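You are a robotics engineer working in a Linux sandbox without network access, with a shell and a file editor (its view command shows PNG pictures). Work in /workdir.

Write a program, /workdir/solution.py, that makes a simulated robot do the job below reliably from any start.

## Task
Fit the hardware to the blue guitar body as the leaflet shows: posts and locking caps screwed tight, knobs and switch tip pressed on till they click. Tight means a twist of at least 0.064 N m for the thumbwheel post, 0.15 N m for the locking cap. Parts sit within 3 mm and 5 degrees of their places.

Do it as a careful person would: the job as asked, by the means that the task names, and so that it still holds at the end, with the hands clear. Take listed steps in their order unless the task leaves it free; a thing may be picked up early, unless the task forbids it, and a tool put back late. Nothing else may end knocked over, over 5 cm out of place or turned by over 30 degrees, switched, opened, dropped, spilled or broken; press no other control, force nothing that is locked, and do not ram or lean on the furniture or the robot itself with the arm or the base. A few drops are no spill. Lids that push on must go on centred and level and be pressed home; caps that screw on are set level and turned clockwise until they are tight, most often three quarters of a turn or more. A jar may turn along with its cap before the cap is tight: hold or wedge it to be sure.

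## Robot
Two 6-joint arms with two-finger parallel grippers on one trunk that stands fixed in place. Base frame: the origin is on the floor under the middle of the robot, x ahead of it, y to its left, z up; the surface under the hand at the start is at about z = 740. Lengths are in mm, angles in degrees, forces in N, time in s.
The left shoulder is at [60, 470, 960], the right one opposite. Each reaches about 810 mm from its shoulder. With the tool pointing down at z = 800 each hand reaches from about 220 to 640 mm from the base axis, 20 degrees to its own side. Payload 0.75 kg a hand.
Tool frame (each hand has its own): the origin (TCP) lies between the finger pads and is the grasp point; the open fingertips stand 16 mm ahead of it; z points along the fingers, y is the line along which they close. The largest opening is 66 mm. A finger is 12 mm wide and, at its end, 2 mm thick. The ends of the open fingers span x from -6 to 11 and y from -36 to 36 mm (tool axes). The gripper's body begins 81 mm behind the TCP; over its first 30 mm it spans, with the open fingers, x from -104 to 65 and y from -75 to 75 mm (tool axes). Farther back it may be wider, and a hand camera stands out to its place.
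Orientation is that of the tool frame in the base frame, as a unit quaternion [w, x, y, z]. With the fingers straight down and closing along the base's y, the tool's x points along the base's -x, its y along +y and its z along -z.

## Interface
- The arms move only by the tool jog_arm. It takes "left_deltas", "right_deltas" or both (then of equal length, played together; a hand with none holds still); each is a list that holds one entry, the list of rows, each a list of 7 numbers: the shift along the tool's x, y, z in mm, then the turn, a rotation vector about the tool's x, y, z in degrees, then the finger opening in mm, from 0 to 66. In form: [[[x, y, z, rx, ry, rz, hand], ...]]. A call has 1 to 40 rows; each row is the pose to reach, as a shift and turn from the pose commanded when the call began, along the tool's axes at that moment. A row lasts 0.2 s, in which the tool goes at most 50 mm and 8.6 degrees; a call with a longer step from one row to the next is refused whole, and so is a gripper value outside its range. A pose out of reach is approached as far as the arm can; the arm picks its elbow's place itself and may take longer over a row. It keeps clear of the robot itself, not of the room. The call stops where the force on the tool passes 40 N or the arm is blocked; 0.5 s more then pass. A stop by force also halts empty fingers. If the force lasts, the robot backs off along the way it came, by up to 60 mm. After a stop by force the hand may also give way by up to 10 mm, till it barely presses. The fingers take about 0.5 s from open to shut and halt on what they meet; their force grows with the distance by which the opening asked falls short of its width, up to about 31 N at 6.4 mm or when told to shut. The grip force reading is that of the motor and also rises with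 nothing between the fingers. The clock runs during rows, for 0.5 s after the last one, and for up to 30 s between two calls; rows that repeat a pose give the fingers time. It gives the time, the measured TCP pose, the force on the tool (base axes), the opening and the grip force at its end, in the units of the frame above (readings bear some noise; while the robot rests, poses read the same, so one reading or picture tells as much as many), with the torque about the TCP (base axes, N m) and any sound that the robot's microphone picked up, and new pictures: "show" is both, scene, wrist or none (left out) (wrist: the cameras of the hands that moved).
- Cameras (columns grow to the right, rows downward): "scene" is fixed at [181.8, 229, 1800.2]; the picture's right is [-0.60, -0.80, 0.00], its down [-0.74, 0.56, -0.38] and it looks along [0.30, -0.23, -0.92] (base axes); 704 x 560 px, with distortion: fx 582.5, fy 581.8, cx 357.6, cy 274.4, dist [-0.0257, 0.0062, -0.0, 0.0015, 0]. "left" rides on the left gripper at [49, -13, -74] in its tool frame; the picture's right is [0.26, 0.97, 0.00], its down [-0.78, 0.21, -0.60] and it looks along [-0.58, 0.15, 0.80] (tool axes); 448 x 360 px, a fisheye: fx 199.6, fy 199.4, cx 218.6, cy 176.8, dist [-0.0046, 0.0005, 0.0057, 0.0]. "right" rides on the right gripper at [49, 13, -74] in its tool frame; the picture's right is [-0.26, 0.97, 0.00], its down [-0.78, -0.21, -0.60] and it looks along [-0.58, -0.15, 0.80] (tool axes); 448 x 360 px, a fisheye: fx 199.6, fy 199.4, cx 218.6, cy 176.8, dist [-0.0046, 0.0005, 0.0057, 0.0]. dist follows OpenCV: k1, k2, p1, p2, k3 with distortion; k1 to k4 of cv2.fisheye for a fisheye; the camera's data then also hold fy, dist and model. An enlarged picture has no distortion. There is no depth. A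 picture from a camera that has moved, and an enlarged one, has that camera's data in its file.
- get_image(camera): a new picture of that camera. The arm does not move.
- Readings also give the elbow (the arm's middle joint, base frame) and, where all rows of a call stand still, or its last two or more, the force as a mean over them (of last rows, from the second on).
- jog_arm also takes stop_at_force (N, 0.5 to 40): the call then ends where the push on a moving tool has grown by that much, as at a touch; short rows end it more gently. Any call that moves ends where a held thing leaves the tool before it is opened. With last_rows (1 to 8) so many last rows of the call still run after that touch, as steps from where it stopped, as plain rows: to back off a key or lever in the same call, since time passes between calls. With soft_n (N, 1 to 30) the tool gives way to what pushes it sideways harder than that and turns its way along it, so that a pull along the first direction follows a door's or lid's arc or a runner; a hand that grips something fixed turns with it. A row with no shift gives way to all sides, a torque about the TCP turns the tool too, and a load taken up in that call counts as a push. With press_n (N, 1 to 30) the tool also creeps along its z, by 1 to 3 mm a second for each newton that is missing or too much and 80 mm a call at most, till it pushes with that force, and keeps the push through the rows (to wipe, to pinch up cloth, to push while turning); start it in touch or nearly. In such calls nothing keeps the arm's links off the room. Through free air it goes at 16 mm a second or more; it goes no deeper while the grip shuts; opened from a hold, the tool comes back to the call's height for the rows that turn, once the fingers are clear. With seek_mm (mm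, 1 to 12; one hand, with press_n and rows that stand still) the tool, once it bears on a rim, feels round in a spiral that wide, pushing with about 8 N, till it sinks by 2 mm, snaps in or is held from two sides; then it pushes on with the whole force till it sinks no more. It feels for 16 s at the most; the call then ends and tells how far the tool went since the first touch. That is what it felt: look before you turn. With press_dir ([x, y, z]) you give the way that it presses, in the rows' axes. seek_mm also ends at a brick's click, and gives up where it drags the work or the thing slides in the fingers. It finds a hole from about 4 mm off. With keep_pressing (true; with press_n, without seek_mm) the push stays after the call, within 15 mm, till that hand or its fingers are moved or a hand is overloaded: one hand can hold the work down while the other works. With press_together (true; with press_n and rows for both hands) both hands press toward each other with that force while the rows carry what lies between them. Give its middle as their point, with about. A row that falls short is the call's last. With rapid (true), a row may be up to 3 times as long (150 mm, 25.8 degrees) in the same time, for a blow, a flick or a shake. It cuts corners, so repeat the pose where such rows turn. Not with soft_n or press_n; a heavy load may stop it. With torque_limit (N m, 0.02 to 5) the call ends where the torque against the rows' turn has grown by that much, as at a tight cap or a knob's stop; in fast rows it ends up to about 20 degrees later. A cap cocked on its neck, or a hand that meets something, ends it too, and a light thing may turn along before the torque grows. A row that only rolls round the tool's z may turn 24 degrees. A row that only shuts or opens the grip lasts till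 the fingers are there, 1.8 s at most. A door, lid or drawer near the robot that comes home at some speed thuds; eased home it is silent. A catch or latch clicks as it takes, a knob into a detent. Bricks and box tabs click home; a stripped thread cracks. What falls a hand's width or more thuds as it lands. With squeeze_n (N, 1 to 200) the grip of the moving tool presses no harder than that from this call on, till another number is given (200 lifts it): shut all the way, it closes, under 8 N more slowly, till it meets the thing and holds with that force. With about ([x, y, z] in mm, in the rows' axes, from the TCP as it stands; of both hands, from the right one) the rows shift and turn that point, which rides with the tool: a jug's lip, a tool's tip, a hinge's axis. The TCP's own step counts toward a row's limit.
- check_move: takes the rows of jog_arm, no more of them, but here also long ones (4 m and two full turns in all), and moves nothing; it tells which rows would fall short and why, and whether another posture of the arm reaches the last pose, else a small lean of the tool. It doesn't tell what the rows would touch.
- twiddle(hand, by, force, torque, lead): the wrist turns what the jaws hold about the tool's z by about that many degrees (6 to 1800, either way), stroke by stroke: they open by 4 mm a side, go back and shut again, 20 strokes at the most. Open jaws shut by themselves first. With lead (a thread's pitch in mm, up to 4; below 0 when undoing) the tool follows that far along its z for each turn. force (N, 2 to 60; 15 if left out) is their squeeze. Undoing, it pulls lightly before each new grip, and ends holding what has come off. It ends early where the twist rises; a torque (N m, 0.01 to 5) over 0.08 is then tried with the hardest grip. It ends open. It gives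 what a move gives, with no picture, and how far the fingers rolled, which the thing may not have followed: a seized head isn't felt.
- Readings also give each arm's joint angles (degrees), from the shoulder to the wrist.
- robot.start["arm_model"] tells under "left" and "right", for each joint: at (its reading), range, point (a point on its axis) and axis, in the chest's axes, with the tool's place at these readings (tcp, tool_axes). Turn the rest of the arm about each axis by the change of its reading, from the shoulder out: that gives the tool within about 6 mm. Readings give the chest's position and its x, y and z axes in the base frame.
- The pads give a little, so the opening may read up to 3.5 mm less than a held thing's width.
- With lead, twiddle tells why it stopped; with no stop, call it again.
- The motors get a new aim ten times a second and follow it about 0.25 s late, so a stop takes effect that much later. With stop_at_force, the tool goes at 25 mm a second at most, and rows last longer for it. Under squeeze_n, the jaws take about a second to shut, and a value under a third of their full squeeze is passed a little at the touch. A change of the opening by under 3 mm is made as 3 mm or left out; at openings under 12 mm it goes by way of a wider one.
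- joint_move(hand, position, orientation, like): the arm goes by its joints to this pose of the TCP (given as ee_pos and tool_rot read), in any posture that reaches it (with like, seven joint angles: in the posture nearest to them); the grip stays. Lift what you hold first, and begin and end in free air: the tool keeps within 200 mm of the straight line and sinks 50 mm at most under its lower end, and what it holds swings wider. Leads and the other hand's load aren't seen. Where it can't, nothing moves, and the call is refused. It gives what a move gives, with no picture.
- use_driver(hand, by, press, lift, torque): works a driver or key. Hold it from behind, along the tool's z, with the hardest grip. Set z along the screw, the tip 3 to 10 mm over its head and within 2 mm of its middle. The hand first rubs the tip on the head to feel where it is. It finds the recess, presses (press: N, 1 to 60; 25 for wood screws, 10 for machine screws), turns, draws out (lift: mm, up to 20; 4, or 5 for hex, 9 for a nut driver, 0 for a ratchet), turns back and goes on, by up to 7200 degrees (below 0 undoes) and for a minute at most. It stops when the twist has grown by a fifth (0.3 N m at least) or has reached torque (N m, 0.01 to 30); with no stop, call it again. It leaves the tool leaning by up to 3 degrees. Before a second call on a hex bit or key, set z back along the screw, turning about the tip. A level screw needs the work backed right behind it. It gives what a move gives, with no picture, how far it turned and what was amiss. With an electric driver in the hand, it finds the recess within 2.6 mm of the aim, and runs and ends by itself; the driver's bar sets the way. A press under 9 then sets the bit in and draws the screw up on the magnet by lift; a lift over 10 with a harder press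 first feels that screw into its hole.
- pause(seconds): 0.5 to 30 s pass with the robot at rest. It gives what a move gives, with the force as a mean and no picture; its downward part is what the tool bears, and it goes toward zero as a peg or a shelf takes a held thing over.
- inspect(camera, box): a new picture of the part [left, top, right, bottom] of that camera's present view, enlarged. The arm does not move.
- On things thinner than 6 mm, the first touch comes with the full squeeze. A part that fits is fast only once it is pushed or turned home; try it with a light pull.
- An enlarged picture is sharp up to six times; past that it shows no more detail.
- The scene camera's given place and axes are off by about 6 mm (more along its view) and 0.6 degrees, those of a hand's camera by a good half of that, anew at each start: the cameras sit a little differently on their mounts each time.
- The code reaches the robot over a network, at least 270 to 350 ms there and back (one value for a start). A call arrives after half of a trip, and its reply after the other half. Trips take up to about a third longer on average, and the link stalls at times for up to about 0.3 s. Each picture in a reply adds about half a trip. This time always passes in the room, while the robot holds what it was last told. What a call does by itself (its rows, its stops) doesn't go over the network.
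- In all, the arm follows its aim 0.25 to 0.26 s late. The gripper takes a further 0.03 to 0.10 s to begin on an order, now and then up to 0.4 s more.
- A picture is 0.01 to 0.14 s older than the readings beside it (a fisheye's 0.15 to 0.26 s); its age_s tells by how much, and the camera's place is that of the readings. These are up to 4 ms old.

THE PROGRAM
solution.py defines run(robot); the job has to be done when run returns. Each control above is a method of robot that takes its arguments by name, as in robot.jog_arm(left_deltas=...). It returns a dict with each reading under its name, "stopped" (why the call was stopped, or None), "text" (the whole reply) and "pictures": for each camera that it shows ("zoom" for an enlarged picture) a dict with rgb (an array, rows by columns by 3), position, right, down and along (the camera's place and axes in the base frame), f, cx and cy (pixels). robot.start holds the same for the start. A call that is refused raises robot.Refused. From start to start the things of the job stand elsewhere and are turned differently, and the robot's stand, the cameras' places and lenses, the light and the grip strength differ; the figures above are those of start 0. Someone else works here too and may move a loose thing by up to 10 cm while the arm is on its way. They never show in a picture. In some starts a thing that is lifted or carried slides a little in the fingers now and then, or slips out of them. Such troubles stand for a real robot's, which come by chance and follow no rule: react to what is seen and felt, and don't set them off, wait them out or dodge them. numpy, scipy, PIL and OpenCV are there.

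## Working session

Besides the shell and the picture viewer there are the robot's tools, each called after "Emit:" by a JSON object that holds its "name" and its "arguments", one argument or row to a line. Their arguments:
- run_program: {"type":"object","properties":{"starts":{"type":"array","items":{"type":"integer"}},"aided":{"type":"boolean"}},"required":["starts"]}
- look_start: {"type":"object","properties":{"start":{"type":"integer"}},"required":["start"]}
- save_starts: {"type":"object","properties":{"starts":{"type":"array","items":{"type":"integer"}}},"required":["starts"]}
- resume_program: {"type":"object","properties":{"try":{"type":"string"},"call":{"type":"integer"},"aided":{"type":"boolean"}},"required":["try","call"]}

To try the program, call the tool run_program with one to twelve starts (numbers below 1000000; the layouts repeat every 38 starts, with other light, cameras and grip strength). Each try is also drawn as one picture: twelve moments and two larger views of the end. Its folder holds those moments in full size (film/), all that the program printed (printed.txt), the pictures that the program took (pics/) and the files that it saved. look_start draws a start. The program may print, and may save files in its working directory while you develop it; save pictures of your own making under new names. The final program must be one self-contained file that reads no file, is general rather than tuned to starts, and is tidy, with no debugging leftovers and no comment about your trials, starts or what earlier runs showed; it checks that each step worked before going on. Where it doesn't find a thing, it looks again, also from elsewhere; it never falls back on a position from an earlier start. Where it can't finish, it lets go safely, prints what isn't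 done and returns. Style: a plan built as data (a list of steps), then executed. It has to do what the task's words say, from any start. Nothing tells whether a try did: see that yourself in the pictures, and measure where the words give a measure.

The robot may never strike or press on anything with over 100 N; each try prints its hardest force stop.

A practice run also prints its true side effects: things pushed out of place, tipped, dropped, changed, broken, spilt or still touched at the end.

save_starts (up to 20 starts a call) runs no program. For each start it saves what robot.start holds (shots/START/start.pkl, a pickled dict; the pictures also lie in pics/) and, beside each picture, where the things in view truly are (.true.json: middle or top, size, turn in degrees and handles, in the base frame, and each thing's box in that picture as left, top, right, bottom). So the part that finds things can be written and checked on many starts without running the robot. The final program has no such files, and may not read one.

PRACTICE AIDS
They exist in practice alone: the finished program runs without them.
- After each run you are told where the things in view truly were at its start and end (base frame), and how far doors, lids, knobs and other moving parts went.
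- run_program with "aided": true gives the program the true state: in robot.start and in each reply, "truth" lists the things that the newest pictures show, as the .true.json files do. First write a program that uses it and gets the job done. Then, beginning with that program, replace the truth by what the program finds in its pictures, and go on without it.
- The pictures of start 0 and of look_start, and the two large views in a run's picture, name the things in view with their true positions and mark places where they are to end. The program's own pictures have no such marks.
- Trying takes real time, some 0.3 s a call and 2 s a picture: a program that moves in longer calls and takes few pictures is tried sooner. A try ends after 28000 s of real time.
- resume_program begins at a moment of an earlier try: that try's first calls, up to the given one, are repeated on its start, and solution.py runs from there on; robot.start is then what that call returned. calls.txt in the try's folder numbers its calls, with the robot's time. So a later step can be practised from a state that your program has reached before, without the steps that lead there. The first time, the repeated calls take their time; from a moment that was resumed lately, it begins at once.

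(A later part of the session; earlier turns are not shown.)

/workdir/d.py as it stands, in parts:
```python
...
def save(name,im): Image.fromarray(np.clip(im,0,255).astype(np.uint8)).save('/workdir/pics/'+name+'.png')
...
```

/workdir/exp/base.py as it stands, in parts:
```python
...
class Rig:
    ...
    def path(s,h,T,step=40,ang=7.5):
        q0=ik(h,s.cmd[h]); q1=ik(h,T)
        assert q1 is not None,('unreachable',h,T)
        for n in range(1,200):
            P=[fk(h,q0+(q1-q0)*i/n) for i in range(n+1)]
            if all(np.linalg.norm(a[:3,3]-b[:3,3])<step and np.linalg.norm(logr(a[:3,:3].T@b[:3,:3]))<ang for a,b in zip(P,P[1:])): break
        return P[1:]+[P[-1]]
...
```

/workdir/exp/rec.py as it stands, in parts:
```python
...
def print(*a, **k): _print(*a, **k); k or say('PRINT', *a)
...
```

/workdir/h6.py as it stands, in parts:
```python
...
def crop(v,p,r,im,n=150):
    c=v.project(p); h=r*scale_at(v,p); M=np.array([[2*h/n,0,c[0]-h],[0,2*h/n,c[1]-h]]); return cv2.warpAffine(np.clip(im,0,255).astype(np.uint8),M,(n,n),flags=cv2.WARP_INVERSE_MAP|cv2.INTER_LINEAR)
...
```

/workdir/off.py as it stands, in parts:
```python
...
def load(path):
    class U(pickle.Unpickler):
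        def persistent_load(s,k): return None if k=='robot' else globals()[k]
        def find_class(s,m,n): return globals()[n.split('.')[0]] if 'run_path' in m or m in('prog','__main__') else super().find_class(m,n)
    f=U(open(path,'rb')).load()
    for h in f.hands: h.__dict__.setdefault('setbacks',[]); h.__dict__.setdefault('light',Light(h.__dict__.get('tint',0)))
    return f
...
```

View /workdir/chk/s37.png

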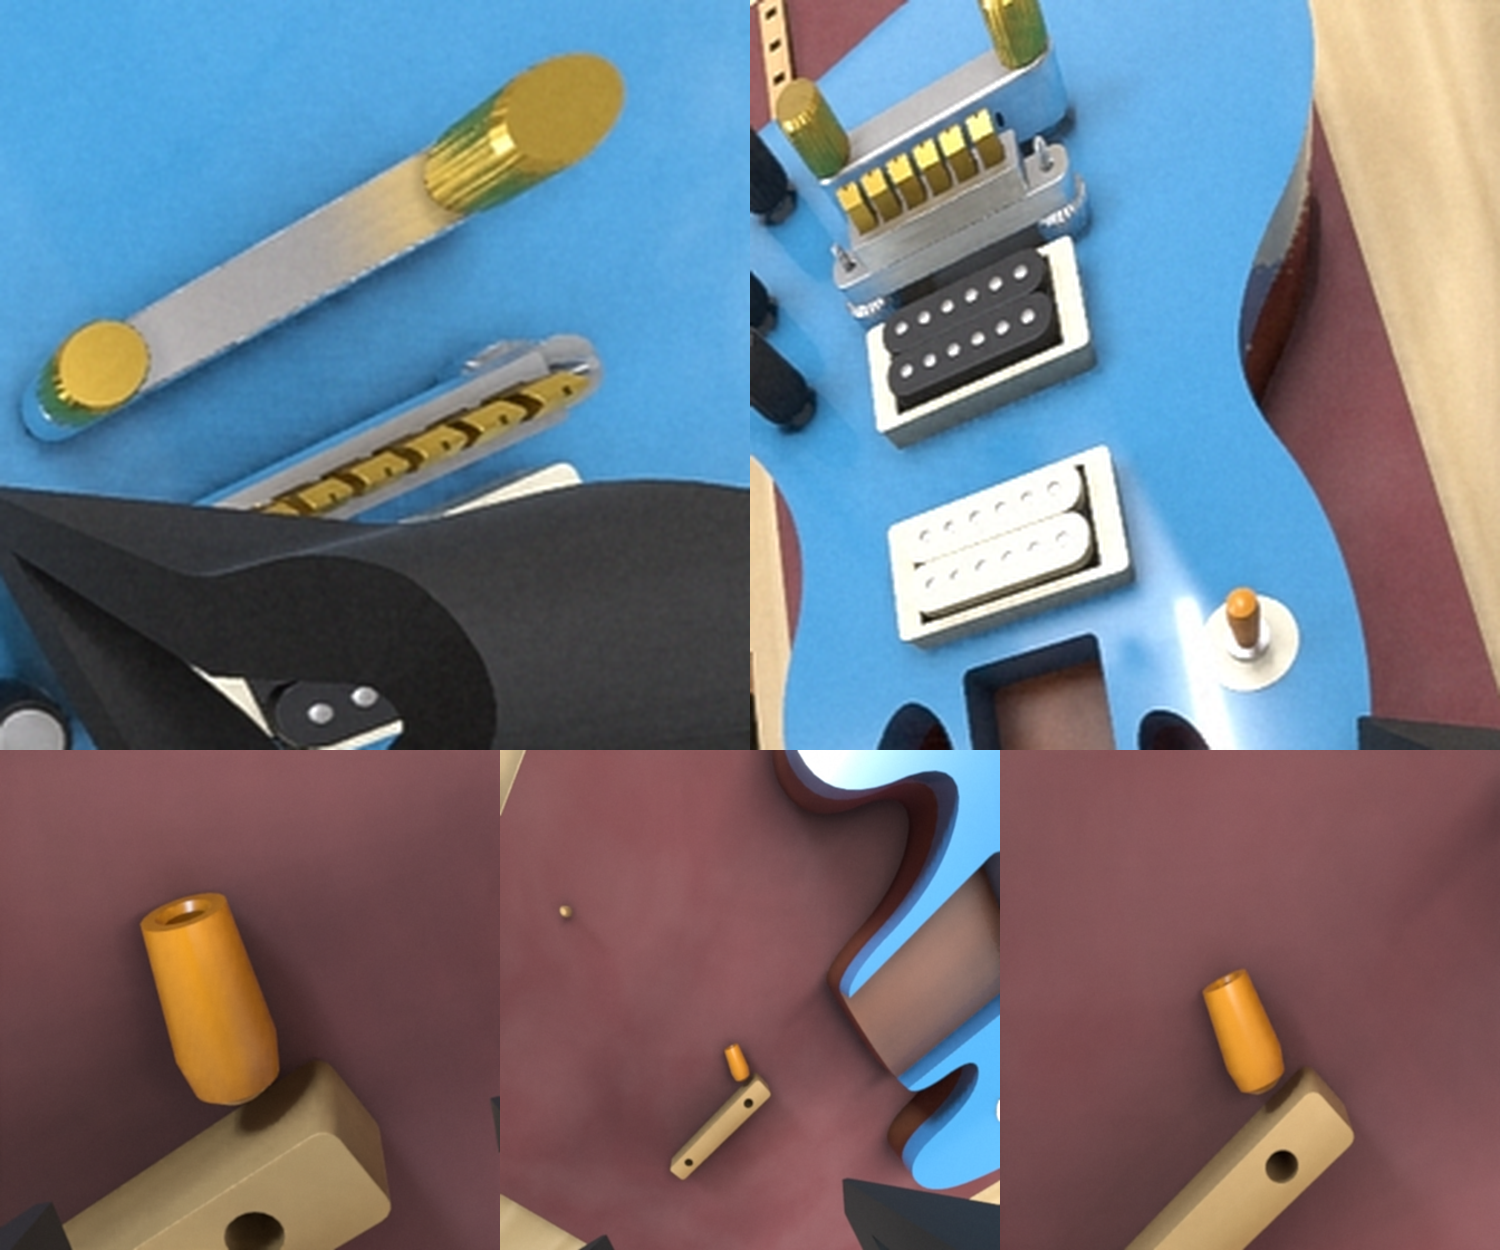

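View /workdir/chk/tips.png

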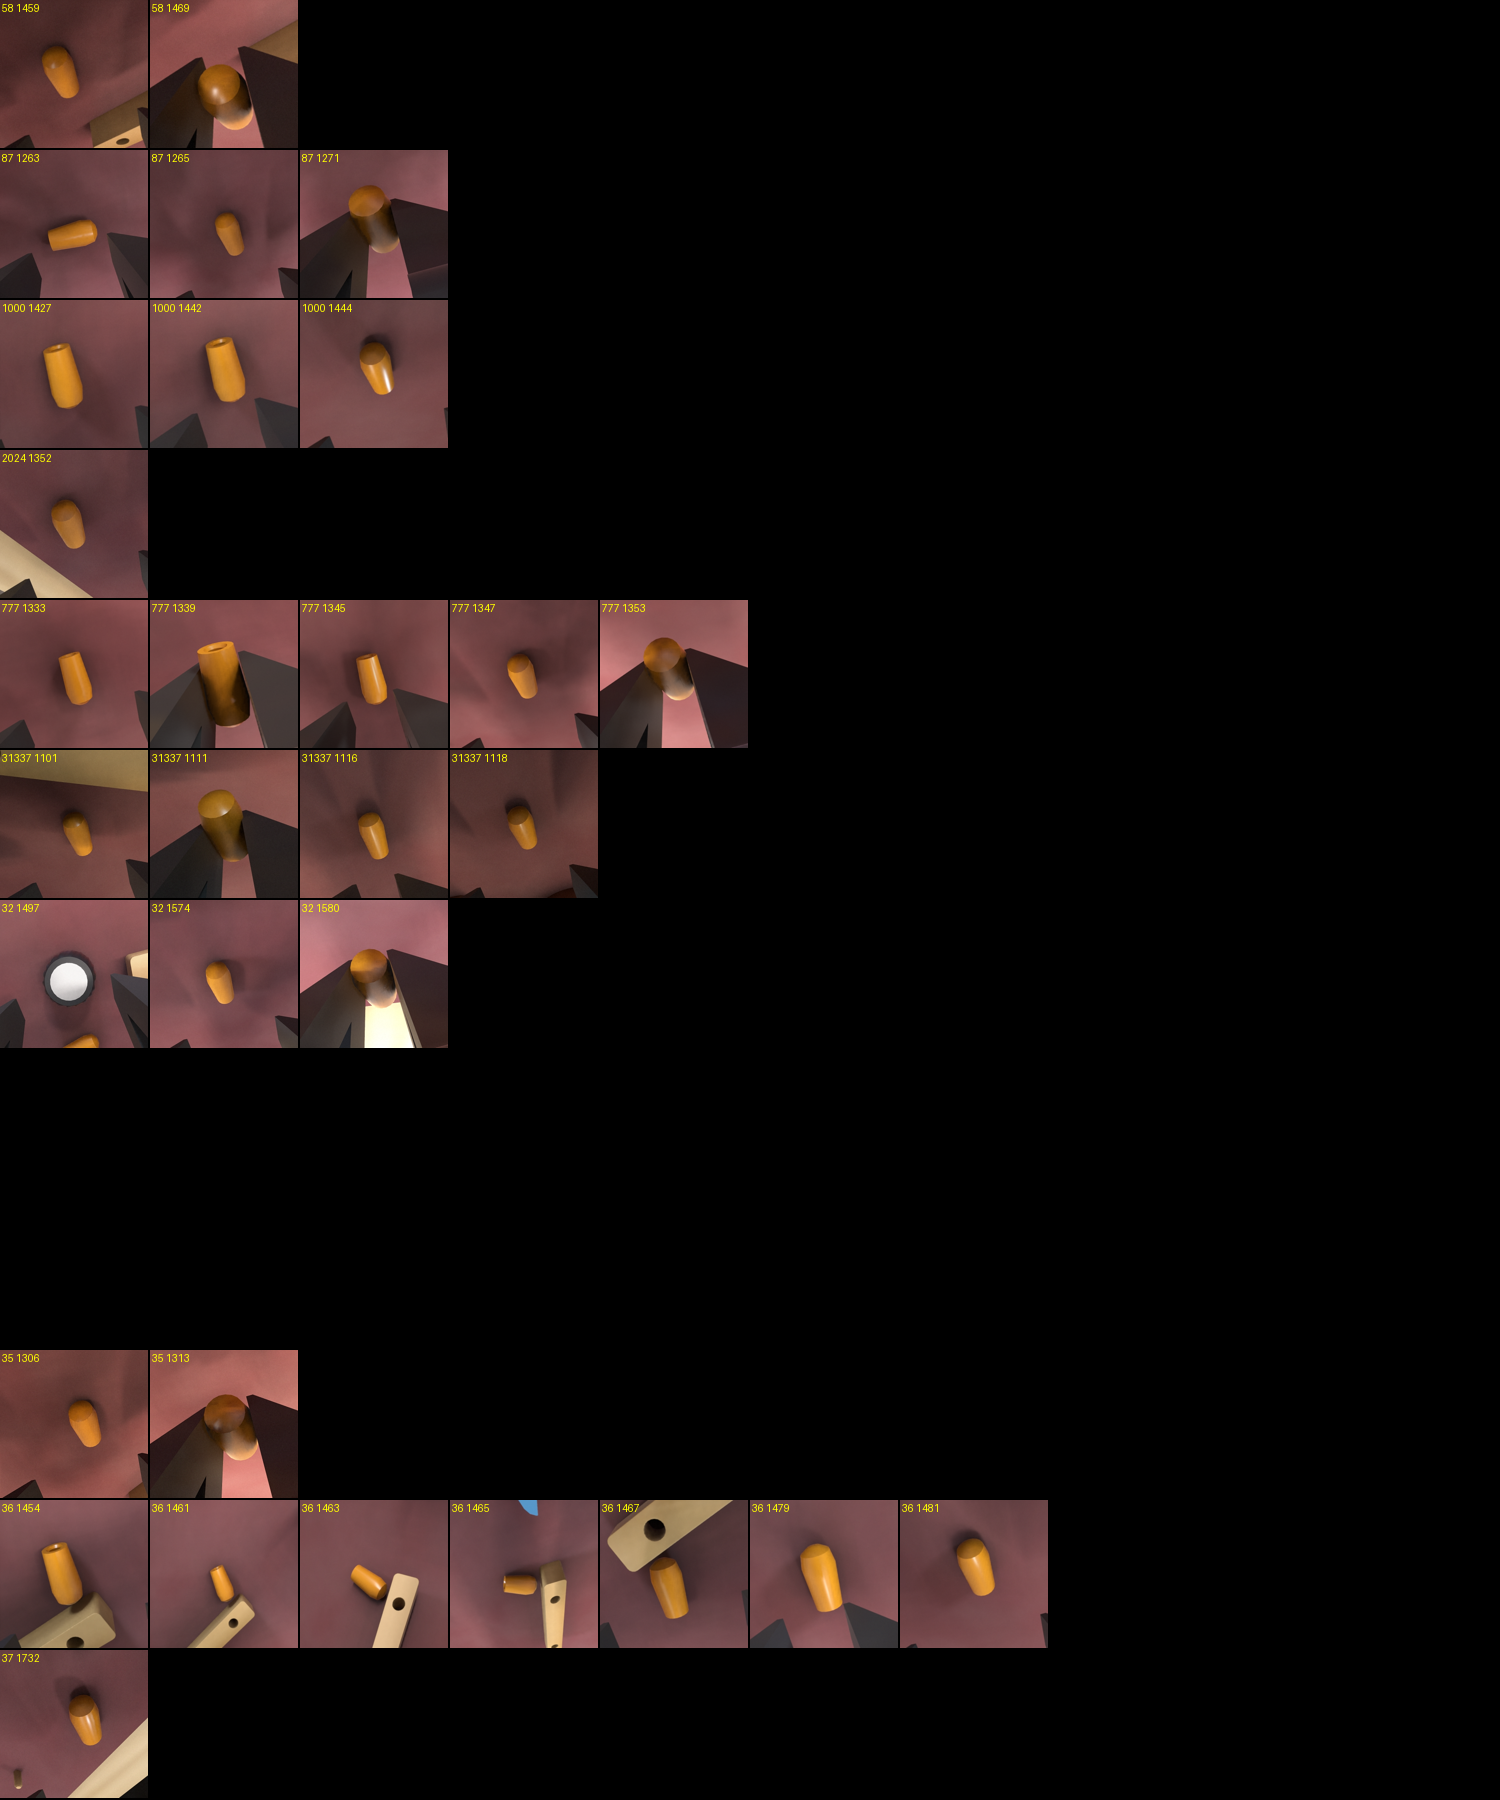

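```bash
cd /workdir; python3 - <<'E'
import json,glob
seen={}
for f in sorted(glob.glob('shots/*/pics/*.true.json')+glob.glob('shots/*/*.true.json')):
    d=json.load(open(f)); items=d if isinstance(d,list) else next(v for v in d.values() if isinstance(v,list))
    for t in items:
        if 'tip' in str(t.get('name','')): seen.setdefault(f.split('/')[1],t)
for k in list(seen)[:6]: print(k,seen[k])
print(len(seen))
E
cmp solution.py final_019.py && cmp solution.py runs/019_start37/solution.py && echo unchanged; grep -c "did not get hold" runs/019_start*/printed.txt; grep -c "slipped" runs/019_start*/printed.txt; grep -c "setting it aside" runs/019_start*/printed.txt
```

```text
0
unchanged
runs/019_start1000/printed.txt:0
runs/019_start2024/printed.txt:2
runs/019_start31337/printed.txt:0
runs/019_start32/printed.txt:2
runs/019_start33/printed.txt:1
runs/019_start34/printed.txt:0
runs/019_start35/printed.txt:0
runs/019_start36/printed.txt:4
runs/019_start37/printed.txt:0
runs/019_start58/printed.txt:5
runs/019_start777/printed.txt:1
runs/019_start87/printed.txt:0
runs/019_start1000/printed.txt:0
runs/019_start2024/printed.txt:1
runs/019_start31337/printed.txt:0
runs/019_start32/printed.txt:3
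runs/019_start33/printed.txt:1
runs/019_start34/printed.txt:0
runs/019_start35/printed.txt:0
runs/019_start36/printed.txt:0
runs/019_start37/printed.txt:0
runs/019_start58/printed.txt:1
runs/019_start777/printed.txt:0
runs/019_start87/printed.txt:0
runs/019_start1000/printed.txt:1
runs/019_start2024/printed.txt:0
runs/019_start31337/printed.txt:1
runs/019_start32/printed.txt:1
runs/019_start33/printed.txt:1
runs/019_start34/printed.txt:4
runs/019_start35/printed.txt:2
runs/019_start36/printed.txt:1
runs/019_start37/printed.txt:0
runs/019_start58/printed.txt:1
runs/019_start777/printed.txt:1
runs/019_start87/printed.txt:1
```

```bash
cd /workdir; ls shots | head -5; f=$(find shots -name '*.true.json' | head -1); echo $f; head -c 500 $f; echo; grep -rhoi -E '"[a-z ]*(tip|switch)[a-z ]*"' --include='*.true.json' . | sort | uniq -c | head; grep -n -i "switch tip" solution.py; python3 - <<'E'
from PIL import Image
import glob, numpy as np, cv2, os
W=Image.new('RGB',(6*250,2*250))
for i,s in enumerate([58,87,1000,2024,777,31337,32,33,34,35,36,37]):
    best=None
    fs=sorted(glob.glob(f'runs/019_start{s}/pics/*.png'),key=lambda f:int(os.path.basename(f).split('_')[0]))[:25]
    for f in fs:
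        x=np.asarray(Image.open(f).convert('RGB')); hh=cv2.cvtColor(x,cv2.COLOR_RGB2HSV)
        o=((hh[...,0]>9)&(hh[...,0]<19)&(hh[...,1]>165)&(hh[...,2]>120)).astype(np.uint8)
        n,l,st,c=cv2.connectedComponentsWithStats(o)
        for k in range(1,n):
            if 30<st[k,4]<900 and st[k,4]>0.4*st[k,2]*st[k,3] and (best is None or st[k,4]>best[0]): best=(st[k,4],f,c[k])
    if best:
        x,y=best[2]; t=Image.open(best[1]).convert('RGB').crop((int(x-45),int(y-45),int(x+45),int(y+45))).resize((248,248),Image.LANCZOS)
        from PIL import ImageDraw; ImageDraw.Draw(t).text((2,2),f'{s} {os.path.basename(best[1])}',fill=(255,255,0)); W.paste(t,((i%6)*250,(i//6)*250))
W.save('chk/tip_start.png')
E
```

```text
0
1
10
11
12
shots/3/pics/000_scene.true.json
{"time_s": 0.0, "things": [{"name": "black humbucker pickup", "centre": [597.0, 225.0, 762.0], "size": [38.0, 70.0, 27.0], "yaw": -90.0, "tilt": 0, "foot_top_z": [749.0, 776.0], "box": [142, 408, 215, 460]}, {"name": "pickup ring", "centre": [476.0, 203.0, 752.0], "size": [47.0, 90.0, 7.0], "yaw": -102.0, "tilt": 0, "foot_top_z": [749.0, 756.0], "box": [242, 428, 335, 484]}, {"name": "cream humbucker pickup", "centre": [689.0, 146.0, 759.0], "size": [38.0, 70.0, 27.0], "yaw": -70.0, "tilt": 8, "
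333:TIP = Kind('switch tip', [lathe((4.1, 0), (5.05, 13.3), (4.1, 17.9))],
```

View /workdir/chk/tip_start.png

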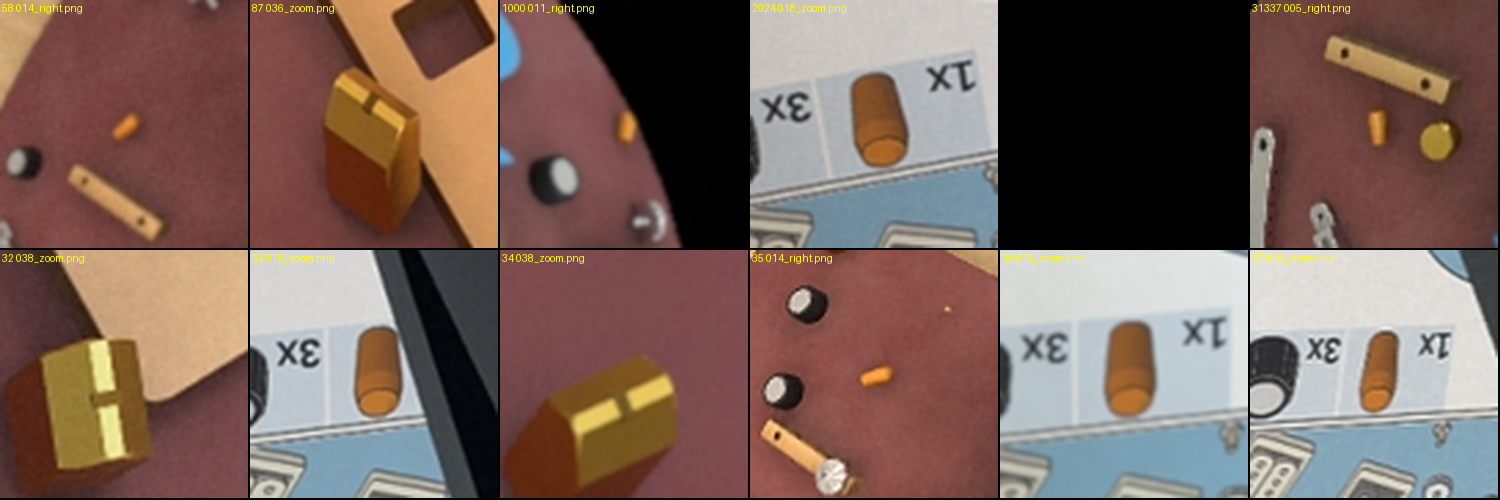

